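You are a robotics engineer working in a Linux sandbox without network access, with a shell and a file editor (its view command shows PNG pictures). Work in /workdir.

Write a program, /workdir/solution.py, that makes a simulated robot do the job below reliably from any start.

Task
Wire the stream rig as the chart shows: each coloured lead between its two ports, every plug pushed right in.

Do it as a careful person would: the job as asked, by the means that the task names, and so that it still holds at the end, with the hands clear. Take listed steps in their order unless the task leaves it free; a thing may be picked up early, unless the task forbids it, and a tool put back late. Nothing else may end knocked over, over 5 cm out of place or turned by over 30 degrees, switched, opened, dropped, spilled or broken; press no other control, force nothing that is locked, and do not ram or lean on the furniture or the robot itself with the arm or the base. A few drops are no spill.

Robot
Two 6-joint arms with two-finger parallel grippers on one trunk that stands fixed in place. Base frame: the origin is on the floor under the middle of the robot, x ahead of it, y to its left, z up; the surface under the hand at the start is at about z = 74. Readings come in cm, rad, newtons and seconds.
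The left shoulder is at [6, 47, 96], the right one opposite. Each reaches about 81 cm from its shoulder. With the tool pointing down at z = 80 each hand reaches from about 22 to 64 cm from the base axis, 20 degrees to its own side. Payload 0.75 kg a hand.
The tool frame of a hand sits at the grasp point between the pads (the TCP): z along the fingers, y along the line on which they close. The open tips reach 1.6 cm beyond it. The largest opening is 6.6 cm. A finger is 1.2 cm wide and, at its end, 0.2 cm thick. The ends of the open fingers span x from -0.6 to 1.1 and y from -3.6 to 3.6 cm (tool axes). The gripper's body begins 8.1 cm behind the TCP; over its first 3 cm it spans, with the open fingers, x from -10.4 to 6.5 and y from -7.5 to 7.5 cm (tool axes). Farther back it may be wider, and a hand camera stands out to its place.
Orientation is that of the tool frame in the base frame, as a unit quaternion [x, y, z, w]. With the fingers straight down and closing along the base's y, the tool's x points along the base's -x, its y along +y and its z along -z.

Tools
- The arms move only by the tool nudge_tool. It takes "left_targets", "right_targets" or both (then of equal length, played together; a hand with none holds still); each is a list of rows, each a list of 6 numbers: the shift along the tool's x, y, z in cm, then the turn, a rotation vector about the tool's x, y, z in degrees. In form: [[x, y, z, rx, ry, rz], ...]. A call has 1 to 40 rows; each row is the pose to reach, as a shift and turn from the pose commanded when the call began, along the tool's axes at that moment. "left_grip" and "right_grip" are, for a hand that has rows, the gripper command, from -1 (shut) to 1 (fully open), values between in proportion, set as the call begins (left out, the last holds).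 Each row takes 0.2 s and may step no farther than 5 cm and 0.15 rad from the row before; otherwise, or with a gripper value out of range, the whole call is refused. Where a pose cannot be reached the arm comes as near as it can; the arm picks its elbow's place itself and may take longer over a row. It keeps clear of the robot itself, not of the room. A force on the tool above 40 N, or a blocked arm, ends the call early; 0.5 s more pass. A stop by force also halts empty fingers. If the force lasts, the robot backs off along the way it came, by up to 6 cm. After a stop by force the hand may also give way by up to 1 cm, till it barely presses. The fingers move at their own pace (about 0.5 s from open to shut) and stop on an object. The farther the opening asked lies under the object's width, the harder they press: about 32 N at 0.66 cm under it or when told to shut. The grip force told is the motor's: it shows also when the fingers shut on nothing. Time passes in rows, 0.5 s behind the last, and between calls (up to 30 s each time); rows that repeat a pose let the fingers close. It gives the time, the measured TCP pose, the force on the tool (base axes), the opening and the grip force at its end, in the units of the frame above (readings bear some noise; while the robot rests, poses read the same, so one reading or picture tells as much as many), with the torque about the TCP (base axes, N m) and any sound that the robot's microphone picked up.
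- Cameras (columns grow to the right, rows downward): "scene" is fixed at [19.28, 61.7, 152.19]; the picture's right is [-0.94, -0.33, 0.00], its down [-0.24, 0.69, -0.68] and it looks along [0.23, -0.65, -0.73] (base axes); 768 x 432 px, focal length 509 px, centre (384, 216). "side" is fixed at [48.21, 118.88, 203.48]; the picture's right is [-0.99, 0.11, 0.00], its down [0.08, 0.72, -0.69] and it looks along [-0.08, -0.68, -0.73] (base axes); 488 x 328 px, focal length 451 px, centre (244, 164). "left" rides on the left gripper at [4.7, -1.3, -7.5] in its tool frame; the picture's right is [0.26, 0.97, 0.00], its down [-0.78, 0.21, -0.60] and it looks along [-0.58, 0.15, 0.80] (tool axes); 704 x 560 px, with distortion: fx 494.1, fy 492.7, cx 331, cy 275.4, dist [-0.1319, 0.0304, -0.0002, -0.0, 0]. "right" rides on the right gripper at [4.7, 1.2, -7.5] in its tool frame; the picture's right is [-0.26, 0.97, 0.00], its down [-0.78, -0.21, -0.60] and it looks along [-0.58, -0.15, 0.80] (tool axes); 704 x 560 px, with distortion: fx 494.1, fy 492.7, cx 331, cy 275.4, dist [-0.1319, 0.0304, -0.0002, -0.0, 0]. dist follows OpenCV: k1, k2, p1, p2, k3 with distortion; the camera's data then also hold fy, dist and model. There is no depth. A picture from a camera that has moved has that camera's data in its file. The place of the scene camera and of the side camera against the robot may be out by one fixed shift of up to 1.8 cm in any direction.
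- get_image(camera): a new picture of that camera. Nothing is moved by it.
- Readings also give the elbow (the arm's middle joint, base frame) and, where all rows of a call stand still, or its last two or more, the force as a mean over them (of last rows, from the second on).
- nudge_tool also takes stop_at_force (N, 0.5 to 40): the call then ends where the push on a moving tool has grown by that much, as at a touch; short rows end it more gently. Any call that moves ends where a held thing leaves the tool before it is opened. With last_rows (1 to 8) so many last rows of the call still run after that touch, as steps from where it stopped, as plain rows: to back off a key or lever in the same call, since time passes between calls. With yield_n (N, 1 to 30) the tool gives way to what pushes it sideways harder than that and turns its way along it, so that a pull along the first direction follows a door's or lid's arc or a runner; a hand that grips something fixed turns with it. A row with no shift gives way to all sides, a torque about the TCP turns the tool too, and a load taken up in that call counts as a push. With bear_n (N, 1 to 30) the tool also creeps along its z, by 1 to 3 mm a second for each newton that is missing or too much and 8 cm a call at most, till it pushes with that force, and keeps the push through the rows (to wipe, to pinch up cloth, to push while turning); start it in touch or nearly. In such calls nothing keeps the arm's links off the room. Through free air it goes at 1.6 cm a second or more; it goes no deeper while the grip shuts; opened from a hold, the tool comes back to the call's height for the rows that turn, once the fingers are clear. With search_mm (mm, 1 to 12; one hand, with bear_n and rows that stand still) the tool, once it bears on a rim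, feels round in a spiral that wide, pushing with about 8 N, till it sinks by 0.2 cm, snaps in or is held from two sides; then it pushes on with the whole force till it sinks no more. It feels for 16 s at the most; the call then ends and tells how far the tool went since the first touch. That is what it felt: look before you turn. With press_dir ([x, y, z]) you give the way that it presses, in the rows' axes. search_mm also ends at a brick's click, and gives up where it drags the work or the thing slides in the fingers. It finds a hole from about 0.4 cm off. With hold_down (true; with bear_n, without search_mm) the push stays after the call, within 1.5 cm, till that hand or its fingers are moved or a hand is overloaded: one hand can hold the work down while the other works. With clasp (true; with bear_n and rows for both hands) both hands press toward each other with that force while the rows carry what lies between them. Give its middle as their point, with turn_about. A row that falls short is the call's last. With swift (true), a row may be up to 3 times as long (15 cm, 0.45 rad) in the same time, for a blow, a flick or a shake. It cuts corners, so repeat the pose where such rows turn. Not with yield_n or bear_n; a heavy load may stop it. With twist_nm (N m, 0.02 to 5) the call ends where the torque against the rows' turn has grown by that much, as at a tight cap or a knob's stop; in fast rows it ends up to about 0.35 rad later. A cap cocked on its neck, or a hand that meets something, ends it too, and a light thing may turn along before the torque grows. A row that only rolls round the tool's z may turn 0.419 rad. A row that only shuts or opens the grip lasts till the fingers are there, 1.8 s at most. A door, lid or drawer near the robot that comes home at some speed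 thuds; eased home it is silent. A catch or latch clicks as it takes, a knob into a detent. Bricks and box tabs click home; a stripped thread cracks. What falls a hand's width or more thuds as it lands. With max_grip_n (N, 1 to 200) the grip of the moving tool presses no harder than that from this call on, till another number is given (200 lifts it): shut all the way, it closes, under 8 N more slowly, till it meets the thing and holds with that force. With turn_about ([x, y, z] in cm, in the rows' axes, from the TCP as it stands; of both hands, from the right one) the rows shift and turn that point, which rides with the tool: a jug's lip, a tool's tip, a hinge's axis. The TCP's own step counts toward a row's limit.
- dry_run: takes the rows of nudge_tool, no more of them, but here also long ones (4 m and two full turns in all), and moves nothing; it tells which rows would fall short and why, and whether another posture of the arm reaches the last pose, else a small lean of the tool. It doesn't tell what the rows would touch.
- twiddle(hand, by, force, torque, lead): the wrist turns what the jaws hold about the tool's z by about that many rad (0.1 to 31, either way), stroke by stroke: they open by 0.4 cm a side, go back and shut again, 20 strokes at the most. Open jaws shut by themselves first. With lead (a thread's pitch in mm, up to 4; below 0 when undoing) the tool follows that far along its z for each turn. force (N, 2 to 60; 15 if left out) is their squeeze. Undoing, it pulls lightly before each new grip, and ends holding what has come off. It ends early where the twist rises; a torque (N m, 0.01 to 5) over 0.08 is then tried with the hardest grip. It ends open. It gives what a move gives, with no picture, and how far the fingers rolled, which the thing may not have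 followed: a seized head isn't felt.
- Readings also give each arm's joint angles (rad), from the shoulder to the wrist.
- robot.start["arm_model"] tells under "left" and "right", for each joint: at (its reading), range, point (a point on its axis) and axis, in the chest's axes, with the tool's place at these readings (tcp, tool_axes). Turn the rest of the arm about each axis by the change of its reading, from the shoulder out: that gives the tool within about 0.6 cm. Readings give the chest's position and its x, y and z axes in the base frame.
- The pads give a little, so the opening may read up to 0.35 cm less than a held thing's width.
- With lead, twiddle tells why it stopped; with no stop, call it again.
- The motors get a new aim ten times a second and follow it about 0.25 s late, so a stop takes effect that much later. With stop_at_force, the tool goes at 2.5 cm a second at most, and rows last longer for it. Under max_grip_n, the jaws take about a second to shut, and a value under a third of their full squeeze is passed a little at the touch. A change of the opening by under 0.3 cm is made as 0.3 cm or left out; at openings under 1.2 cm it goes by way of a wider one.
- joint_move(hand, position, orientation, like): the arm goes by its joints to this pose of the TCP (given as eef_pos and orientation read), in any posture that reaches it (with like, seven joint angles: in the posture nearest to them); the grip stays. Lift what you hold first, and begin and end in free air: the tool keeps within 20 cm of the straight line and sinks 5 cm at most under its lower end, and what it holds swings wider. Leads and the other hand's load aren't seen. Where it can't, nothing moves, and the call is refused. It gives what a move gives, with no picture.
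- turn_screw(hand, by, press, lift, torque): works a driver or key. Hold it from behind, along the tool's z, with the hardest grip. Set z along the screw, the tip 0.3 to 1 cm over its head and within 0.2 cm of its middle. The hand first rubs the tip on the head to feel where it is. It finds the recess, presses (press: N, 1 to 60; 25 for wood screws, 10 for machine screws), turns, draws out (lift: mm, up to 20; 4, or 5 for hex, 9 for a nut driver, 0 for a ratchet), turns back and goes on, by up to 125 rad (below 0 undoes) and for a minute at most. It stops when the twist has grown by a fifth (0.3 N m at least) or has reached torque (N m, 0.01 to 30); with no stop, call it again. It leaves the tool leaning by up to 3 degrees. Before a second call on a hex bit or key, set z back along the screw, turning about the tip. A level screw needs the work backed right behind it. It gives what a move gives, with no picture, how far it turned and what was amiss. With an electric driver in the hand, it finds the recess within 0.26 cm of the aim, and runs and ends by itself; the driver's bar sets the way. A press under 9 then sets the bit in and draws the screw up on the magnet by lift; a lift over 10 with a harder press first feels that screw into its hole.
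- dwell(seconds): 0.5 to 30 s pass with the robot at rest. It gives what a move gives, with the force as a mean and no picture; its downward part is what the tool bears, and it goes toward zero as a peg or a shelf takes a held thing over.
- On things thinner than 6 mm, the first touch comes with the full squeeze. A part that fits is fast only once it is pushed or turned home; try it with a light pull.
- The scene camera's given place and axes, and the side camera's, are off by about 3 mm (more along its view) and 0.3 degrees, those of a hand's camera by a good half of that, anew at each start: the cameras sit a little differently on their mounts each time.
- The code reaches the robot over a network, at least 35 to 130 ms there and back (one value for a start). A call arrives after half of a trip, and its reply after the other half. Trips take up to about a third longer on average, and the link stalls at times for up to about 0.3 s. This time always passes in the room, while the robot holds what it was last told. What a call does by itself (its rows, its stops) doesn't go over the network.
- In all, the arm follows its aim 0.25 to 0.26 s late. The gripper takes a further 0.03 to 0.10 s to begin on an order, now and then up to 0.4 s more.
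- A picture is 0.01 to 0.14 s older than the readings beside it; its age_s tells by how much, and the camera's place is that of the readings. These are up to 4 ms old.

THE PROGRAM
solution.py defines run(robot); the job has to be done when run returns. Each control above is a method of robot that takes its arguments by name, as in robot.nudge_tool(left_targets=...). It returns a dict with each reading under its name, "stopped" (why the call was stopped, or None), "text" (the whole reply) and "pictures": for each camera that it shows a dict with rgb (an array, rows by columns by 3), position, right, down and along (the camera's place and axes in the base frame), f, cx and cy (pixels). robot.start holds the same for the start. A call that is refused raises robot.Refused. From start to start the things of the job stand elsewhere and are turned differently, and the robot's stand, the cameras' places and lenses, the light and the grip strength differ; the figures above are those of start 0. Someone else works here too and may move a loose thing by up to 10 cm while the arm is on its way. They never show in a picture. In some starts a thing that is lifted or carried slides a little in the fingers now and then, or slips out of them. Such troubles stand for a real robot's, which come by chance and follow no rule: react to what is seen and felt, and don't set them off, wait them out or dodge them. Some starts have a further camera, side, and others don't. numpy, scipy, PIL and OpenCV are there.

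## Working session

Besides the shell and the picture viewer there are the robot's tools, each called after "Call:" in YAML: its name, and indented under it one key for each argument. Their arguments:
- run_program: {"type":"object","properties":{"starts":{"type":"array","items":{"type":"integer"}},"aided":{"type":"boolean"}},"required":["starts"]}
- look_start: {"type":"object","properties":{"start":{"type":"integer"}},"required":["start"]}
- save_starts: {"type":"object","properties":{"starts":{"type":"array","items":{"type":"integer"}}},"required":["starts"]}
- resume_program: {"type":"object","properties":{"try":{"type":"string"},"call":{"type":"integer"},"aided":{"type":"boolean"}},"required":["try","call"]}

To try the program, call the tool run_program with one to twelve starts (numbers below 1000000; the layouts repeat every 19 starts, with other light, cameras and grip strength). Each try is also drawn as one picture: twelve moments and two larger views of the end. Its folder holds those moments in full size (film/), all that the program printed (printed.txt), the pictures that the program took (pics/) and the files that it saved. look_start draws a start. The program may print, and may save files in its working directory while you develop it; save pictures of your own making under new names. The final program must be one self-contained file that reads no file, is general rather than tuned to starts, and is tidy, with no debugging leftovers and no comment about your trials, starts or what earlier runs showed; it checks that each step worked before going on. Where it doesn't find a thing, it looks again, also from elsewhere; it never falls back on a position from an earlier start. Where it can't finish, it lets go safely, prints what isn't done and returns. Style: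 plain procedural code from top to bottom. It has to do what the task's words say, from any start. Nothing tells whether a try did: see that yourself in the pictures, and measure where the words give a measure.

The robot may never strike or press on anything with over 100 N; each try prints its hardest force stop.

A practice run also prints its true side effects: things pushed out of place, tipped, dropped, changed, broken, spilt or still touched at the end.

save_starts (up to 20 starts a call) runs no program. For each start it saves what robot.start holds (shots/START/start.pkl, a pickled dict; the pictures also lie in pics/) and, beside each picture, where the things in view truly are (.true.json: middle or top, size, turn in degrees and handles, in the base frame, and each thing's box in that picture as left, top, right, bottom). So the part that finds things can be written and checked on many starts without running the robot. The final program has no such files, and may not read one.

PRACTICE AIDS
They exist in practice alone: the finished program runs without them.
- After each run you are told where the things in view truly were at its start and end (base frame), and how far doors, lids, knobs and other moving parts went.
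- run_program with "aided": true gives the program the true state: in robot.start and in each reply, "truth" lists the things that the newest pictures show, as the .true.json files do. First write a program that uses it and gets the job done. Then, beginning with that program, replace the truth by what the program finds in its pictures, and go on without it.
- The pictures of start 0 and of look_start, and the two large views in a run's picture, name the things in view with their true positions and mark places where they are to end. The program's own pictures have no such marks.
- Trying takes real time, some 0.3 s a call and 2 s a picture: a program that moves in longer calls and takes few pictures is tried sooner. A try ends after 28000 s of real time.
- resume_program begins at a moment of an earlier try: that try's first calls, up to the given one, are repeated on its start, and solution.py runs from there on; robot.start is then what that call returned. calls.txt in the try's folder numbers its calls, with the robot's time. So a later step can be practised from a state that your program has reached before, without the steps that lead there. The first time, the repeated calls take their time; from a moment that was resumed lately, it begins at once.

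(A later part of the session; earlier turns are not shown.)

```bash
        if (low < reach).any() or (high + reach > SIZE).any() or cv2.contourArea(np.float32(corners)) < 90:
            continue
        window = np.s_[low[1]:high[1], low[0]:high[0]]
        shape = cv2.fillPoly(np.zeros(usable[window].shape, np.uint8), [np.int32(np.round(corners - low))], 1)
        mask = shape * usable[window]
        if mask.sum() < 0.7 * shape.sum() or drawn[window][mask > 0].std() < 3:
            continue
        scores = cv2.matchTemplate(view["grey"][low[1] - reach:high[1] + reach, low[0] - reach:high[0] + reach],
                                   drawn[window], cv2.TM_CCOEFF_NORMED, mask=mask)
        scores = np.nan_to_num(scores, nan=0, posinf=0, neginf=0)
        row, column = np.unravel_index(scores.argmax(), scores.shape)
        if scores[row, column] < 0.72 or not (0 < row < 2 * reach and 0 < column < 2 * reach):
            continue
        fine = [(a - c) / (2 * (a - 2 * b + c) - 1e-9) for a, b, c in
                (scores[row, column - 1:column + 2], scores[row - 1:row + 2, column])]
        points.append((x, y, z))
        pixels.append(project(camera, (x, y, z)) + [column - reach, row - reach] + fine)
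    return np.reshape(points, (-1, 3)), np.reshape(pixels, (-1, 2))


def fit_camera(guess, spread, camera, points, pixels, tolerances):
    """The pose near the guess that sees the points at the pixels, how firmly they fix it, and each point's miss."""
    stiffness = np.linalg.inv(spread)
    for tolerance in tolerances:
        now = project(camera, points)
        slopes = np.stack([(project(shifted(camera, 1e-4 * e), points) - now).ravel() / 1e-4 for e in np.eye(6)], 1)
        misses = np.linalg.norm(pixels - now, axis=1)
        weights = np.repeat(1 / (1 + (misses / tolerance) ** 2) ** 2, 2) / 0.6 ** 2
        evidence = slopes.T @ (slopes * weights[:, None])
        pull = slopes.T @ (weights * (pixels - now).ravel()) - stiffness @ step_between(guess, camera)
        camera = shifted(camera, np.linalg.solve(evidence + stiffness, pull))
    return camera, evidence, np.linalg.norm(pixels - project(camera, points), axis=1)


def colour_features(rgb):
    log = np.log(np.maximum(rgb, 0) + 12)
    return [log.mean(2), 3 * (log[..., 0] - log[..., 2]), 5 * (log[..., 1] - log.mean(2))]


def slide(large, small):
    return cv2.matchTemplate(np.float32(large), np.float32(small), cv2.TM_CCORR)


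def rough_camera(view, guess, reach):
    """Shifts the camera so that the drawn rig, seen coarsely, lies on the pictured one; gives it and the likeness."""
    small = cv2.resize(view["rgb"], None, fx=0.2, fy=0.2, interpolation=cv2.INTER_AREA)
    free = cv2.resize(np.float32(view["free"]), None, fx=0.2, fy=0.2, interpolation=cv2.INTER_AREA) > 0.99
    pad, (tall, wide) = reach // 5, free.shape
    rays = rays_through(np.arange(-pad, wide + pad) * 5 + 2, np.arange(-pad, tall + pad) * 5 + 2)
    drawn, seen = render_rig(guess, rays, 4)
    count = slide(seen, free) + 1e-3
    cross = first = second = 0
    for a, b in zip(colour_features(drawn), colour_features(small)):
        a, b = (a - a[seen].mean()) * seen, (b - b[free].mean()) * free
        sum_a, sum_b = slide(a, free), slide(seen, b)
        cross += slide(a, b) - sum_a * sum_b / count
        first += slide(a * a, free) - sum_a ** 2 / count
        second += slide(seen, b * b) - sum_b ** 2 / count
    scores = cross / np.sqrt(np.maximum(first * second, 1)) * np.minimum(count / (0.5 * count.max()), 1)
    row, column = np.unravel_index(scores.argmax(), scores.shape)
    shift = np.array([column - pad, row - pad]) * 5.0
    centre = np.mean(np.nonzero(seen[row:row + tall, column:column + wide] & free), 1)[::-1] * 5
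    ray = rays_through(*(centre + shift))[0]
    depth = np.linalg.norm(plane_points(guess, 0, 1.0, ray) - guess[:3, 3]) / np.linalg.norm(ray)
    return shifted(guess, np.r_[guess[:3, :3] @ np.r_[shift / LENS[0, 0] * depth, 0], 0, 0, 0]), scores.max()


def locate(view, guess, spread, camera, reaches):
    """Matches the marks and fits the camera in turn, ever more closely; gives what fit_camera gives."""
    for reach in reaches:
        points, pixels = match_marks(view, camera, reach)
        if len(points) < 2:
            return camera, np.zeros((6, 6)), np.zeros(0)
        tolerances = np.geomspace(2 * reach, max(1.5, reach / 4), 8)
        camera, evidence, misses = fit_camera(guess, spread, camera, points, pixels, tolerances)
    return camera, evidence, misses
EOF
cat > src/2_arm.py <<'EOF'
# ---- The arms and their errors ----

HANDS = ("left", "right")
SIDE = {"left": 1, "right": -1}
JOINTS = [0, 1, 3, 4, 5, 6]
DOWN = np.diag([-1.0, 1.0, -1.0])
# Where the search for the rig begins, in the base frame.
RIG_GUESS = np.array([52.0, 0, 74.0])
# The spreads of the 28 errors: the rig's place and turn, then for each arm its joints' offsets and its camera's slip.
PRIOR = np.r_[8, 10, 0.05, 0.05, np.tile([0.03, 0.015, 0.015, 0.06, 0.05, 0.06] + [0.2] * 3 + [0.004] * 3, 2)]
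# What these errors leave unexplained in a camera's pose.
JITTER = np.diag([0.04] * 3 + [0.0012] * 3) ** 2


def attitude(tilt, yaw=0.0):
    """The hand's orientation: fingers down, then swung forward by tilt and turned about the vertical by yaw."""
    return turn([0, 0, yaw]) @ turn([0, -tilt, 0]) @ DOWN


def load_arm(start, hand):
    model, chest = start["arm_model"][hand], frame(np.transpose(start["chest axes"]), start["chest position"])
    axes = np.array(model["axis"])[JOINTS] @ chest[:3, :3].T
    return {"at": np.array(model["at"])[JOINTS], "range": np.array(model["range"])[JOINTS],
            "points": apply(chest, np.array(model["point"])[JOINTS]),
            "axes": axes / np.linalg.norm(axes, axis=1)[:, None],
            "tool": chest @ frame(Rotation.from_matrix(np.transpose(model["tool_axes"])).as_matrix(), model["tcp"])}


def forward(arm, angles):
    """The tool's pose (base frame) at these joint angles, the joints' places, and the tool's motion for each joint."""
    pose, points, axes = np.eye(4), [], []
    for point, axis, rotation in zip(arm["points"], arm["axes"], turn(arm["axes"] * (angles - arm["at"])[:, None])):
        points.append(apply(pose, point))
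        axes.append(pose[:3, :3] @ axis)
        pose = pose @ frame(rotation, point - rotation @ point)
    pose = pose @ arm["tool"]
    return pose, np.array(points), np.vstack([np.cross(axes, pose[:3, 3] - np.array(points)).T, np.transpose(axes)])


def solve(arm, goal, angles):
    """The joint angles that bring the tool to the goal (base frame), or None."""
    for _ in range(40):
        pose, _, motion = forward(arm, angles)
        miss = step_between(pose, goal)
        if np.abs(miss * [1, 1, 1, 20, 20, 20]).max() < 0.003:
            return angles
        change = np.linalg.solve(motion, miss)
        angles = np.clip(angles + change * min(1, 0.4 / np.abs(change).max()), *arm["range"].T)
    return None


def part(hand):
    """Which of the errors are this arm's."""
    return slice(4, 16) if hand == "left" else slice(16, 28)


def rig_pose(job):
    return frame(turn([0, 0, job.errors[3]]), RIG_GUESS + job.errors[:3])


def read_pose(job, hand):
    return frame(Rotation.from_quat(job.reading[f"{hand}_orientation"]).as_matrix(), job.reading[f"{hand}_eef_pos"])


def angles_of(job, hand):
    """The joints' readings, refined by the tool's read pose."""
    angles = np.array(job.reading[f"{hand}_joint angles"])[JOINTS]
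    finer = solve(job.arms[hand], read_pose(job, hand), angles)
    return angles if finer is None or abs(finer - angles).max() > 0.1 else finer


def tool_pose(job, hand):
    """Where the hand truly is."""
    return inverse(rig_pose(job)) @ forward(job.arms[hand], angles_of(job, hand) + job.errors[part(hand)][:6])[0]


def mount(job, hand):
    slip = job.errors[part(hand)][6:]
    return MOUNT[hand] @ frame(turn(slip[3:]), slip[:3])


def expected_camera(job, hand, angles, carried):
    """The camera's pose and its slopes against the errors; carried is its read pose on the tool."""
    to_rig, own = inverse(rig_pose(job)), job.errors[part(hand)]
    tool, points, motion = forward(job.arms[hand], angles + own[:6])
    camera = to_rig @ tool @ carried @ frame(turn(own[9:]), own[6:9])
    axes, slopes = to_rig[:3, :3] @ motion[3:], np.zeros((6, len(PRIOR)))
    slopes[:3, :3], slopes[:, 3] = -to_rig[:3, :3], [camera[1, 3], -camera[0, 3], 0, 0, 0, -1]
    sweep = np.cross(axes.T, camera[:3, 3] - apply(to_rig, points)).T
    slopes[:, part(hand)] = np.c_[np.vstack([sweep, axes]), np.kron(np.eye(2), camera[:3, :3])]
    return camera, slopes


def calibrate(job, rounds):
    """Fits the errors to all sightings of the rig so far."""
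    for _ in range(rounds):
        stiffness, pull = np.diag(PRIOR ** -2.0), -job.errors / PRIOR ** 2
        for hand, angles, carried, camera, weight in job.sightings:
            expected, slopes = expected_camera(job, hand, angles, carried)
            miss = step_between(expected, camera)
            weight = weight / (1 + miss @ weight @ miss / 60) if len(job.sightings) > 8 else weight
            stiffness, pull = stiffness + slopes.T @ weight @ slopes, pull + slopes.T @ weight @ miss
        job.doubt = np.linalg.inv(stiffness)
        job.errors = job.errors + job.doubt @ pull


def study(job, hand, picture):
    """Finds where a hand's picture was taken from, and learns the arm's errors from it."""
    view, angles = develop(picture, hand, job.reading[f"{hand}_width"]), angles_of(job, hand)
    carried = inverse(forward(job.arms[hand], angles)[0]) @ view["read"]
    guess, slopes = expected_camera(job, hand, angles, carried)
    spread = slopes @ job.doubt @ slopes.T + JITTER
    vague = np.sqrt(np.trace(spread[:3, :3])) / 20 + np.sqrt(np.trace(spread[3:, 3:]))
    if vague < 0.02:
        camera, evidence, misses = locate(view, guess, 4 * spread, guess, (10, 4))
    else:
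        twists = (0, -0.06, 0.06, -0.12, 0.12) if vague > 0.06 else (0,)
        reach = int(np.clip(vague * 900, 40, 240)) // 5 * 5
        options = [rough_camera(view, guess @ frame(turn([0, 0, twist])), reach) for twist in twists]
        rough, _ = max(options, key=lambda option: option[1])
        camera, evidence, misses = locate(view, guess, 4 * spread, rough, (20, 10, 4))
    marks = (misses < 1).sum()
    if marks < (3 if vague < 0.02 else 15) or marks <= 0.6 * len(misses):
        return view | {"camera": guess}
    job.sightings.append((hand, angles, carried, camera, evidence @ np.linalg.inv(np.eye(6) + JITTER @ evidence)))
    calibrate(job, 4 if vague > 0.02 else 1)
    return view | {"camera": camera}


def look(job, hand):
    return study(job, hand, job.robot.get_image(camera=hand)["pictures"][hand])


# ---- Which poses a hand can hold ----

TRUNK_X = 17.5
# Corners of one half of the gripper's body and camera, in the tool's frame.
HAND_BODY = np.array([[-10.6, 2.5, -8.1], [-10.6, 2.5, -14], [-3.5, 7.5, -8.1], [3.5, 7.5, -8.1], [6.5, 3, -8.1],
                      [5, 3, -6.8], [4, 4, -20]])


def posture(job, hand, goal, seed=None):
    """The true joint angles at which the hand is at the goal (None out of reach), and how far the arm is stretched."""
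    arm, goal = job.arms[hand], rig_pose(job) @ goal
    wrist = apply(goal, [0, 0, -20]) - arm["points"][1]
    stretch = np.linalg.norm(wrist)
    if stretch > 60.3:
        return None, stretch
    if seed is None:
        bearing = np.arctan2(abs(wrist[1]), wrist[0])
        seed = np.array([bearing, 0.3, 1.8, 0, 1.0, bearing])
        pose, _, motion = forward(arm, seed)
        seed[5] += motion[3:, 5] @ step_between(pose, goal)[3:]
    return solve(arm, goal, seed), stretch


def hand_points(opening):
    shares = np.linspace(0, 1, 9)[:, None]
    finger = np.vstack([FINGER[a] + shares * (FINGER[b] - FINGER[a]) for a, b in ((1, 0), (1, 5), (2, 4))])
    half = np.vstack([finger + [0, opening / 2, 0], HAND_BODY])
    return np.vstack([half, half * [1, -1, 1]])


def clearance(goal, opening):
    """The least gap between the hand and the rig, the wall or (leaving out the fingers) the table."""
    points = apply(goal, hand_points(opening))
    to_boxes = np.max([-points[:, 0], points[:, 2] - TOP_Z, abs(points[:, 1]) - RIG_WIDTH / 2 - 2], 0)
    return min(to_boxes.min(), WALL_X - 0.5 - points[:, 0].max(), points[hand_points(0)[:, 2] < -6.5, 2].min() - 0.8)


def cramped(job, goal):
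    """Whether the hand, down at the table at this pose, would meet the robot's own body."""
    return apply(rig_pose(job) @ goal, hand_points(0))[:, 0].min() < TRUNK_X


def strain(job, hand, goal, opening):
    """A cost for holding this pose: infinite if it can't be held, high near the arm's limits."""
    if clearance(goal, opening) < 0.25:
        return np.inf
    angles, stretch = posture(job, hand, goal)
    if angles is None or stretch > 59.9 or angles[4] < 0.22 or abs(angles[3]) > 2.2 or abs(angles[5]) > 2.85:
        return np.inf
    return max(0, stretch - 56) ** 2 / 4 + 12 * max(0, 0.55 - angles[4])


# ---- Moving ----

TRAVEL_Z, WIDE_OPEN = 9.5, 6.6
# How far friction holds each joint behind its command, and how stiff it is (N cm / rad).
PLAY = np.array([3.2, 12.5, 6.5, 2, 2.5, 2.5]) / 1000
STIFFNESS = np.array([80, 350, 300, 50, 120, 50]) * 100


def nudge(job, hand, rows, opening=None, **options):
    """One call of the robot's tool; gives why it was stopped, or None."""
    if opening is not None:
        options[f"{hand}_grip"] = float(np.clip(2 * opening / WIDE_OPEN - 1, -1, 1))
    try:
        job.reading = job.robot.nudge_tool(**{f"{hand}_targets": rows}, **options)
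    except job.robot.Refused as refusal:
        raise Amiss(str(refusal))
    if job.reading["stopped"]:
        job.lag[hand] = np.zeros(6)
    return job.reading["stopped"]


def grip(job, hand, opening):
    nudge(job, hand, [[0.0] * 6], opening)
    return job.reading[f"{hand}_width"]


def drive(job, hand, aim, pace, opening=None):
    """Moves the joints' command to these angles, along a straight line of the tool, by pace cm a row."""
    arm = job.arms[hand]
    move = inverse(forward(arm, angles_of(job, hand) + job.lag[hand])[0]) @ forward(arm, aim)[0]
    shift, spin = move[:3, 3], Rotation.from_matrix(move[:3, :3]).as_rotvec()
    count = int(min(40, max(1, np.ceil(np.linalg.norm(shift) / pace), np.ceil(np.linalg.norm(spin) / 0.12))))
    rows = [(np.r_[shift, np.degrees(spin)] * k / count).tolist() for k in range(1, count + 1)]
    return nudge(job, hand, rows, opening)


def angles_for(job, hand, goal):
    """The joint readings at which the hand is at the goal, on the way from where it is."""
    offsets, start = job.errors[part(hand)][:6], tool_pose(job, hand)
    angles, way = angles_of(job, hand) + offsets, step_between(start, goal)
    for share in np.linspace(0, 1, 2 + int(np.abs(way / [12, 12, 12, 0.4, 0.4, 0.4]).max()))[1:]:
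        angles, _ = posture(job, hand, shifted(start, share * way), angles)
        if angles is None:
            raise Amiss(f"the {hand} hand can't reach {goal[:3, 3].round(1)}")
    return angles - offsets


def go(job, hand, goal, pace=3.0, opening=None):
    """One straight move to the goal, with each joint aimed beyond it by the lag that its friction causes."""
    angles = angles_for(job, hand, goal)
    change = angles - angles_of(job, hand)
    lag = np.where(abs(change) > 0.2 * PLAY, np.sign(change) * PLAY, np.clip(job.lag[hand], -PLAY, PLAY))
    stop = drive(job, hand, angles + lag, pace, opening)
    if stop:
        raise Amiss(stop)
    job.lag[hand] = lag


def press(job, hand, goal, point, force, lag):
    """Aims the soft joints so that, with the hand at the goal, this point of the tool pushes straight at the rig."""
    angles = angles_for(job, hand, goal)
    tool, _, motion = forward(job.arms[hand], angles)
    push = rig_pose(job)[:3, 0] * force
    aim = angles + lag + motion.T @ np.r_[push, np.cross(tool[:3, :3] @ point, push)] / STIFFNESS
    if not drive(job, hand, aim, 0.35):
        job.lag[hand] = aim - angles_of(job, hand)


def creep(job, hand, goal, lag, senses, gain):
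    """A short step in which each joint keeps its sense; gives the lag anew, as the joints that moved have shown it."""
    before = angles_of(job, hand)
    press(job, hand, goal, np.zeros(3), 0, lag)
    return lag + gain * ((angles_of(job, hand) - before) * senses > 0.0008) * (job.lag[hand] - lag)


def settle(job, hand, goal, tolerance, tries, pace, opening=None):
    """Moves to the goal and corrects till the hand is within the tolerance; gives the distance that is left."""
    for _ in range(tries):
        go(job, hand, goal, pace, opening)
        left, opening = np.linalg.norm(tool_pose(job, hand)[:3, 3] - goal[:3, 3]), None
        if left < tolerance:
            break
    return left


def swing(job, hand, goal, pace=3.0, opening=None):
    """A move through free air; a wide turn goes by way of the posture that lies halfway."""
    here, there = tool_pose(job, hand), posture(job, hand, goal)[0]
    if there is not None:
        now = angles_of(job, hand) + job.errors[part(hand)][:6]
        if abs(there - now).max() > 1.8:
            halfway = inverse(rig_pose(job)) @ forward(job.arms[hand], (now + there) / 2)[0]
            go(job, hand, frame(halfway[:3, :3], (here + goal)[:3, 3] / 2 + [-2, 0, 2]), pace, opening)
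    go(job, hand, goal, pace, opening)


def travel(job, hand, goal, opening=None):
    """Takes the empty hand over the leads to the goal."""
    here = tool_pose(job, hand)
    if here[2, 3] < TRAVEL_Z - 1.5:
        go(job, hand, raised(here, TRAVEL_Z))
    if goal[2, 3] < TRAVEL_Z - 1.5:
        swing(job, hand, raised(goal, TRAVEL_Z), 4.0, opening)
    swing(job, hand, goal, 4.0, opening)


def park(job, hand):
    """Takes the hand up out of the other's way, to where its camera looks straight down on its half of the table."""
    side = SIDE[hand]
    goal = frame(np.diag([-side, side, -1.0]), [-13.2, 20 * side, 51]) @ inverse(MOUNT[hand])
    if np.linalg.norm(tool_pose(job, hand)[:3, 3] - goal[:3, 3]) > 4:
        travel(job, hand, goal, WIDE_OPEN)


def take_turn(job, hand):
    """Parks the other hand."""
    park(job, HANDS[hand == "left"])
EOF
cat > src/3_plug.py <<'EOF'
# ---- Seeing plugs ----

HUES = {"red": 3, "orange": 25, "yellow": 48, "green": 133, "blue": 220, "purple": 271, "black": None}
# The body's size, the radius of its edges and the length of the tip that goes into the port.
PLUGS = {"LAN": dict(long=2.58, wide=1.51, tall=1.41, edge=0.2, tip=1.15),
         "USB": dict(long=2.97, wide=1.68, tall=1.12, edge=0.17, tip=0.92),
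         "VIDEO": dict(long=2.97, wide=2.08, tall=1.2, edge=0.19, tip=0.92),
         "JACK": dict(long=3.18, wide=1.5, tall=1.5, edge=0.1, tip=3.0)}
BOOT, LEAD_SPAN = 0.9, 35.0


def ring(x, radius):
    return [(x, radius * np.cos(a), radius * np.sin(a)) for a in np.arange(32) * np.pi / 16]


def plug_parts(kind):
    """Point clouds of a plug's body and boot; the origin is the body's front and x runs along the tip."""
    size = PLUGS[kind]
    edge, back = size["edge"], -size["long"]
    ends, wide, tall = (-edge, back + edge), size["wide"] / 2 - edge, size["tall"] / 2 - edge
    if kind == "JACK":
        core = np.vstack([ring(x, wide) for x in ends])
    else:
        core = np.array(list(itertools.product(ends, (-wide, wide), (-tall, tall))))
    ball = np.vstack([ring(np.sin(a), np.cos(a)) for a in np.linspace(-np.pi / 2, np.pi / 2, 9) * 0.999])
    return core[(core @ ball.T).argmax(0)] + edge * ball, np.vstack([ring(back, 0.41), ring(back - BOOT, 0.28)])


PARTS = {kind: plug_parts(kind) for kind in PLUGS}


def lying(kind, x, y, yaw, on_edge=False):
    """The pose of a plug that lies on the table with its middle at this place."""
    size = PLUGS[kind]
    height = size["wide" if on_edge else "tall"] / 2
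    centre = frame(turn([0, 0, yaw]) @ turn([on_edge * np.pi / 2, 0, 0]), [x, y, height])
    return centre @ frame(position=[size["long"] / 2, 0, 0])


def seat(port, out=0.0):
    """The pose of a plug that stands this far out of a port."""
    return frame(position=[-out, PORTS[port]["y"], PORT_Z])


def along(plug, distance):
    return apply(plug["pose"], [distance, 0, 0])


def middle(plug):
    return along(plug, -PLUGS[plug["kind"]]["long"] / 2)


def tail(plug):
    return along(plug, -PLUGS[plug["kind"]]["long"] - BOOT)


def colour_map(hsv, colour):
    """How much of each pixel a thing of this colour covers, from 0 to 1."""
    hue, saturation, value = hsv
    if colour == "black":
        amount = np.log(0.68 / np.clip(value, 0.27, 0.68)) * (saturation < 0.4)
        solid, floor = (value < 0.56) & (saturation < 0.3), 0.55
    else:
        off = abs((hue - HUES[colour] + 180) % 360 - 180) / (11 if HUES[colour] < 60 else 22)
        amount = saturation * value * np.clip(2.5 - 1.5 * off, 0, 1)
        solid, floor = (off < 1) & (saturation > 0.4) & (value > 0.2), 0.15
    near = np.ones((7, 7), np.uint8)
    return amount / np.maximum(cv2.dilate(amount, near), floor) * cv2.dilate(np.uint8(solid), near)


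def tint(view, blank=None):
    """Adds a map for each lead's colour to the view, taken against a blank surface (the table, if none is marked)."""
    if blank is None:
        x, y, _ = np.moveaxis(plane_points(view["camera"], 2, 0.0), 2, 0)
        blank = (x < -0.5) & (x > -20) & (abs(y) < 43)
    blank = blank & view["free"] & (np.ptp(view["rgb"], axis=2) < 0.3 * view["grey"])
    white = np.median(view["rgb"][blank], 0) if blank.sum() > 2000 else np.full(3, 115.0)
    balanced = np.float32(cv2.GaussianBlur(np.maximum(view["rgb"], 0), (0, 0), 0.8) / white)
    hsv = cv2.split(cv2.cvtColor(balanced, cv2.COLOR_RGB2HSV))
    covers = {colour: colour_map(hsv, colour) for colour in HUES}
    dark = np.uint8((hsv[2] < 0.34) & (hsv[1] < 0.2))
    return view | covers | {"leads": np.max(list(covers.values()), 0), "dark": dark}


def silhouette(view, plug, scale=1.0):
    mask = np.zeros(SIZE[::-1], np.uint8)
    corners = apply(plug["pose"], np.vstack(PARTS[plug["kind"]]) * [1, scale, scale])
    if ((corners - view["camera"][:3, 3]) @ view["camera"][:3, 2]).min() > 1:
        cv2.fillPoly(mask, [cv2.convexHull(np.int32(project(view["camera"], corners)))], 1)
    return mask > 0


def obstacles(view, plug, colours):
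    """Where leads of these colours surely are; the rig, the plug itself and the shadow round it are left out."""
    deep = cv2.dilate(cv2.erode(view["dark"], np.ones((3, 3), np.uint8)), np.ones((9, 9), np.uint8))
    deep &= silhouette(view, plug) | ~silhouette(view, plug, 1.6)
    covers = {colour: view[colour] for colour in HUES} | {"black": view["black"] * deep}
    covers[plug["colour"]] = covers[plug["colour"]] * ~silhouette(view, plug, 1.15)
    found = np.any([covers[colour] > 0.5 for colour in colours], 0)
    found &= plane_points(view["camera"], 2, 0)[..., 0] < -0.7
    return cv2.morphologyEx(np.uint8(found), cv2.MORPH_OPEN, np.ones((5, 5), np.uint8))


def sample(picture, pixels):
    pixels = np.float32(pixels).reshape(-1, pixels.shape[-2], 2)
    return cv2.remap(np.float32(picture), pixels, None, cv2.INTER_LINEAR)


def outline(parts, eye):
    """Points along the outline of body and boot as an eye at this pose in the plug's frame sees it, and the normals."""
    hulls = []
    for cloud in parts:
        pixels = np.float32(project(eye, cloud))
        order = cv2.convexHull(pixels, returnPoints=False)[:, 0]
        hulls.append((cloud[np.r_[order, order[0]]], pixels[np.r_[order, order[0]]]))
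    points, normals = [], []
    for (cloud, pixels), count in zip(hulls, (90, 36)):
        way = np.r_[0, np.cumsum(np.linalg.norm(np.diff(pixels, axis=0), axis=1))]
        stations = (np.arange(count) + 0.5) / count * way[-1]
        sides = np.diff(pixels, axis=0)[np.searchsorted(way, stations) - 1]
        normal = sides[:, ::-1] * [1, -1] / np.linalg.norm(sides, axis=1)[:, None]
        spots = np.transpose([np.interp(stations, way, column) for column in cloud.T])
        probes = project(eye, spots) + 2.5 * normal
        clear = [all(cv2.pointPolygonTest(other, tuple(probe), True) < -1 for _, other in hulls) for probe in probes]
        points.append(spots[clear])
        normals.append(normal[clear])
    return np.vstack(points), np.vstack(normals)


def find_edges(view, cover, pixels, normals, reach):
    """How far out along each normal the colour ends, how sharply, and whether the fingers leave that place in sight."""
    steps = np.arange(-reach - 3, reach + 4)
    lines = pixels[:, None] + normals[:, None] * steps[:, None]
    profile, free = sample(cover, lines), sample(view["clear"], lines) > 0.99
    windows = np.lib.stride_tricks.sliding_window_view
    drops = windows(profile, 7, 1) @ np.array([1, 1, 1, 0, -1, -1, -1]) / 3 * windows(free, 7, 1).all(2)
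    best = (drops * (1 - 0.3 * abs(steps[3:-3]) / reach))[:, 1:-1].argmax(1) + 1
    a, b, c = (drops[np.arange(len(best)), best + k] for k in (-1, 0, 1))
    fine = np.clip((a - c) / np.minimum(2 * (a - 2 * b + c), -1e-6), -0.5, 0.5)
    return best - reach + fine, b, free[:, reach:reach + 7].all(1)


def fit_plug(view, colour, kind, guess, spread, reaches):
    """Lays a plug's outline on its coloured patch; gives the plug with the shares of the outline seen and matched."""
    stiffness, pose, cover, camera = np.linalg.inv(spread), guess, view[colour], view["camera"]
    for reach in reaches:
        points, normals = outline(PARTS[kind], inverse(pose) @ camera)
        pixels = project(camera, apply(pose, points))
        offsets, sharpness, seen = find_edges(view, cover, pixels, normals, reach)
        edges = pixels + normals * offsets[:, None]
        for tolerance in (reach, reach / 2, reach / 3):
            spots = apply(pose, points)
            now = project(camera, spots)
            misses = ((edges - now) * normals).sum(1)
            outward = ((project(camera, spots + 1e-4 * np.eye(3)[:, None]) - now) * normals).sum(2).T / 1e-4
            slopes = np.c_[outward, np.cross(spots - pose[:3, 3], outward)]
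            weights = seen * (sharpness > 0.35) / (1 + (misses / tolerance) ** 2) ** 2 / 2.0 ** 2
            pull = slopes.T @ (weights * misses) - stiffness @ step_between(guess, pose)
            pose = shifted(pose, np.linalg.solve(slopes.T @ (slopes * weights[:, None]) + stiffness, pull))
    matched = seen & (sharpness > 0.35) & (abs(misses) < 1.8)
    rim = pixels - 1.5 * normals
    seen &= matched | (sample(view["leads"], rim)[0] < sample(cover, rim)[0] + 0.5)
    match = matched.sum() / max(seen.sum(), 1)
    return {"colour": colour, "kind": kind, "pose": pose, "match": match, "seen": seen.mean()}


def fit_lying(view, colour, kind, x, y, yaw, on_edge=False):
    """Fits a plug that lies about this middle; its worth also counts a cable behind it and none before it."""
    long, axes = PLUGS[kind]["long"], np.kron(np.eye(2), turn([0, 0, yaw]))
    guess, spread = lying(kind, x, y, yaw, on_edge), axes @ np.diag([1.0, 1.0, 0.1, 0.05, 0.05, 0.3]) ** 2 @ axes.T
    near = np.linalg.norm(guess[:3, 3] - view["camera"][:3, 3]) < 30
    fit = fit_plug(view, colour, kind, guess, spread, (14, 8, 5, 4) if near else (7, 4, 4))
    stations = np.r_[1.2, 1.4, 1.6, -long - np.array([0.6, 1.0, 1.4]), -long / 2 + np.array([-1, 0, 1])]
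    spots = np.array([along(fit, station) for station in stations])
    covered = sample(view[colour], project(view["camera"], spots)) * (spots[:, 0] < -1)
    before, behind, body = covered.reshape(3, 3).mean(1)
    worth = fit["match"] * min(1, fit["seen"] / 0.7) + 0.2 * (behind - before + body - 2) - 0.08 * on_edge
    return fit | {"worth": worth}


def plug_pattern(kind, yaw):
    """A filter, on cells of 0.2 cm, that answers to a plug and its boot with bare table round them."""
    long, wide = PLUGS[kind]["long"] / 2, PLUGS[kind]["wide"] / 2
    u, v = np.meshgrid(*[np.arange(-20, 21) * 0.2] * 2, indexing="ij")
    ahead, across = u * np.cos(yaw) + v * np.sin(yaw), abs(v * np.cos(yaw) - u * np.sin(yaw))
    beyond = np.maximum(abs(ahead) - long, across - wide)
    rear = (ahead < 0) & (ahead > -long - 1.8)
    body, boot = beyond < 0, rear & (across < 0.3) & (beyond > 0)
    around = (beyond > 0.3) & (beyond < 1) & ~(rear & (across < 0.6))
    return np.float32(0.8 * body / body.sum() + 0.2 * boot / boot.sum() - around / around.sum())


def find_plugs(view, colour, kind):
    """The patches of this colour in the view that may be plugs lying on the table."""
    x, y = np.meshgrid(np.arange(-32, 3, 0.2), np.arange(-50, 50, 0.2), indexing="ij")
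    pixels = project(view["camera"], np.dstack([x, y, np.full(x.shape, PLUGS[kind]["tall"] / 2)]))
    top = sample(np.clip(2 * view[colour] - 0.2, 0, 1) * view["clear"], pixels) * (x < 0) * (x > -29) * (abs(y) < 46)
    rows, columns = np.nonzero(cv2.blur(top, (7, 7)) > 0.5)
    if not len(rows):
        return []
    area = np.s_[max(0, rows.min() - 25):rows.max() + 25, max(0, columns.min() - 25):columns.max() + 25]
    x, y, top = x[area], y[area], top[area]
    yaws = np.arange(24) * np.pi / 12
    scores = [cv2.filter2D(top, -1, plug_pattern(kind, yaw), borderType=cv2.BORDER_CONSTANT) for yaw in yaws]
    best, found = np.max(scores, 0), []
    for _ in range(5):
        spot = np.unravel_index(best.argmax(), best.shape)
        if best[spot] < 0.5:
            break
        yaw, fits = yaws[np.argmax([score[spot] for score in scores])], []
        for flip, on_edge in ((0, False), (np.pi, False), (0, True), (np.pi, True))[:2 if kind == "JACK" else 4]:
            if all(fit["worth"] < 0.88 for fit in fits):
                fits.append(fit_lying(view, colour, kind, x[spot], y[spot], yaw + flip, on_edge))
        found.append(max(fits, key=lambda fit: fit["worth"]))
        best[np.hypot(x - x[spot], y - y[spot]) < 1.9] = 0
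    return found


def best_plugs(fits, count):
    """The worthiest of these fits that can be different plugs of one lead."""
    kept = []
    for fit in sorted(fits, key=lambda fit: -fit["worth"]):
        spans = [np.linalg.norm((middle(fit) - middle(other))[:2]) for other in kept]
        if fit["worth"] > 0.5 and all(1.3 < span < LEAD_SPAN for span in spans):
            kept.append(fit)
    return kept[:count]
EOF
cat > src/4_table.py <<'EOF'
# ---- How the leads lie on the table ----

CELL, TABLE_EDGE, TABLE_END = 0.2, -27.5, 44.0
# The cells of the table's map, at the height of a cable.
TABLE = np.stack(np.meshgrid(np.arange(-38, 0, CELL), np.arange(-50, 50, CELL), 0.45, indexing="ij"), -1)[:, :, 0]
# How well a lead counts as showing where the picture can't tell.
HALF_SHOWN = 0.54


def overhang(point):
    """How far a point lies beyond the table's near edge or its ends."""
    return max(TABLE_EDGE - point[0], abs(point[1]) - TABLE_END)


def cell_of(points):
    cells = np.int32(np.round((np.asarray(points)[..., :2] - TABLE[0, 0, :2]) / CELL))
    return tuple(np.moveaxis(np.clip(cells, 0, np.array(TABLE.shape[:2]) - 1), -1, 0))


def map_table(views):
    """For each colour, how much of each cell it covers in the nearest view; and which cells were in sight."""
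    covers, nearest = dict.fromkeys(HUES, 0), np.inf
    for view in views:
        pixels, distance = project(view["camera"], TABLE), np.linalg.norm(TABLE - view["camera"][:3, 3], axis=2)
        better = (sample(view["free"], pixels) > 0.99) & (TABLE[..., 0] > TABLE_EDGE) & (distance < nearest)
        covers = {colour: np.where(better, sample(view[colour], pixels), covers[colour]) for colour in HUES}
        nearest = np.where(better, distance, nearest)
    return covers, np.isfinite(nearest)


def course(line, k, reach=3):
    """The way that a line runs at this point."""
    return np.arctan2(*(line[k + reach] - line[k - reach])[::-1])


def trace(toll, start, yaw, end=None):
    """The smooth line of a cable's length, in steps of 0.5 cm, that costs least toll; to the end, if that is known."""
    bends = np.array([0, -0.07, 0.07, -0.2, 0.2, -0.42, 0.42])
    lines, courses, costs, best = start[None, None], np.array([yaw]), np.zeros(1), (np.inf, None)
    for count in range(1, 72):
        parents, courses = np.repeat(np.arange(len(costs)), len(bends)), (courses[:, None] + bends).ravel()
        points = lines[parents, -1] + 0.5 * np.c_[np.cos(courses), np.sin(courses)]
        costs = (costs[:, None] + 2 * bends ** 2).ravel() + toll[cell_of(points)]
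        rest = 0 * points if end is None else end - points
        left, veer = np.linalg.norm(rest, axis=1), abs(wrapped(np.arctan2(*rest.T[::-1]) - courses))
        order = np.argsort(costs + np.maximum(0, left + veer * np.minimum(left / 4, 2) - (33 - count / 2)))
        keys = np.int64(np.c_[points / 0.25, courses / 0.2] + 500) @ [1, 1000, 1000000]
        keep = order[np.sort(np.unique(keys[order], return_index=True)[1])[:700]]
        lines = np.concatenate([lines[parents[keep]], points[keep, None]], 1)
        courses, costs = courses[keep], costs[keep]
        totals = costs + 4 * left[keep] + 0.5 * max(0, 54 - count)
        if totals.min() < best[0] and count >= (58 if end is None else 40):
            best = (totals.min(), lines[totals.argmin()])
    return best[1]


def rooted(views, plug):
    """Adds the place on the table's map at which the plug's cable starts."""
    eye, end = views[int(middle(plug)[1] < 0)]["camera"][:3, 3], tail(plug)
    return plug | {"root": (eye + (end - eye) * (eye[2] - 0.45) / (eye[2] - end[2]))[:2]}


def cable_from(covers, seen, plug, end=None):
    """The line of the cable that starts at this plug, in steps of one cell."""
    toll = np.where(seen, 0.6 * (1 - covers[plug["colour"]]) + 1.4 * (1 - np.max(list(covers.values()), 0)), 0.4)
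    cable = trace(toll, plug["root"], heading(plug["pose"]) + np.pi, end)
    stations = np.arange(0, len(cable) - 1, CELL / 0.5)
    return np.transpose([np.interp(stations, np.arange(len(cable)), column) for column in cable.T])


def lost_mate(covers, seen, plug):
    """A stand-in for the plug that was not found at the other end of this one's cable."""
    cable = cable_from(covers, seen, plug)
    end = frame(turn([0, 0, course(cable, len(cable) - 4)]), [*cable[-1], 0.6])
    pose = end @ frame(position=[PLUGS[plug["kind"]]["long"] + BOOT, 0, 0])
    return plug | {"pose": pose, "root": cable[-1], "lost": True}


def follow_lead(covers, seen, plugs):
    """A lead's line from tip to tip, in steps of one cell, and how surely it is uppermost at each point."""
    colour, size = plugs[0]["colour"], PLUGS[plugs[0]["kind"]]
    if "lost" in plugs[0]:
        cable = cable_from(covers, seen, plugs[1])[::-1]
    else:
        cable = cable_from(covers, seen, plugs[0], plugs[1]["root"])
    stations = np.arange(size["tip"], -size["long"] - BOOT, -CELL)
    first, second = (np.array([along(plug, station) - tail(plug) for station in stations])[:, :2] + plug["root"]
                     for plug in plugs)
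    line = np.vstack([first, cable, second[::-1]])
    bare = np.r_[stations > -0.4, np.zeros(len(cable), bool), stations[::-1] > -0.4]
    across = line + np.gradient(line, axis=0)[:, ::-1] * [1, -1] * np.array([-0.7, 0, 0.7])[:, None, None]
    shown = sample(covers[colour], (across - TABLE[0, 0, :2])[..., ::-1] / CELL).max(0)
    shown = np.where(seen[cell_of(line)] & ~bare, shown, HALF_SHOWN)
    shown = cv2.erode(np.float32(shown), np.ones((3, 1), np.uint8)).ravel()
    return line, np.full(len(line), HALF_SHOWN) if colour == "black" else shown


def meetings(a, b):
    """The numbers of the steps, along each of two lines, at which they cross."""
    a_step, b_step, between = np.diff(a, axis=0)[:, None], np.diff(b, axis=0)[None], b[None, :-1] - a[:-1, None]
    area, on_a, on_b = (u[..., 0] * v[..., 1] - u[..., 1] * v[..., 0] + 1e-12
                        for u, v in ((a_step, b_step), (between, b_step), (between, a_step)))
    return np.argwhere((abs(on_a / area - 0.5) < 0.5) & (abs(on_b / area - 0.5) < 0.5))


def crossings(first, second):
    """For each place where two leads cross: its number along the first, and how much better the first shows there."""
    (a, a_shown), (b, b_shown) = first, second
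    return [(i, a_shown[i:i + 2].min() - b_shown[j:j + 2].min()) for i, j in meetings(a, b)]


def finger_zone(plug, reach):
    """Points beside a plug's body where the fingertips go, by side, distance from the body and place along it."""
    size = PLUGS[plug["kind"]]
    stations = np.linspace(-0.9, 0.5, 5) - size["long"] / 2
    side, out, ahead = np.meshgrid([1, -1], size["wide"] / 2 + reach, stations, indexing="ij")
    level = frame(turn([0, 0, heading(plug["pose"])]), [*plug["pose"][:2, 3], 0.45])
    return apply(level, np.stack([ahead, side * out, 0 * out], -1))


def describe_table(covers, seen, plugs):
    """The colour maps, each lead's line, which lead lies under which and where, and which lead crowds each plug."""
    leads = [follow_lead(covers, seen, plugs[k:k + 2]) for k in range(0, len(plugs), 2)]
    under, passes = np.zeros((len(leads),) * 2, bool), [[] for _ in leads]
    for a, b in itertools.permutations(range(len(leads)), 2):
        found = crossings(leads[a], leads[b])
        passes[a] += [(k, margin, b) for k, margin in found]
        under[a, b] = sum(margin for _, margin in found) < 0 or any(margin < -0.15 for _, margin in found)
    crowded = np.zeros((len(plugs), len(leads)))
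    for k, plug in enumerate(plugs):
        zone = np.vstack([finger_zone(plug, np.array([0.1, 0.4, 0.7])).reshape(-1, 3), middle(plug)])
        for lead, (line, _) in enumerate(leads):
            thick = abs(np.arange(len(line)) - len(line) / 2) > 80
            gaps = np.linalg.norm(line[:, None] - zone[:, :2], axis=2).min(1) - 0.5 * thick
            crowded[k, lead] = np.clip(1.5 - 2 * gaps.min(), 0, 1) * (lead != k // 2)
    lines = {plug["colour"]: line for plug, (line, _) in zip(plugs[::2], leads)}
    return SimpleNamespace(plugs=plugs, covers=covers, lines=lines, under=under, passes=passes, crowded=crowded)
EOF
```

```text
(no output)
```

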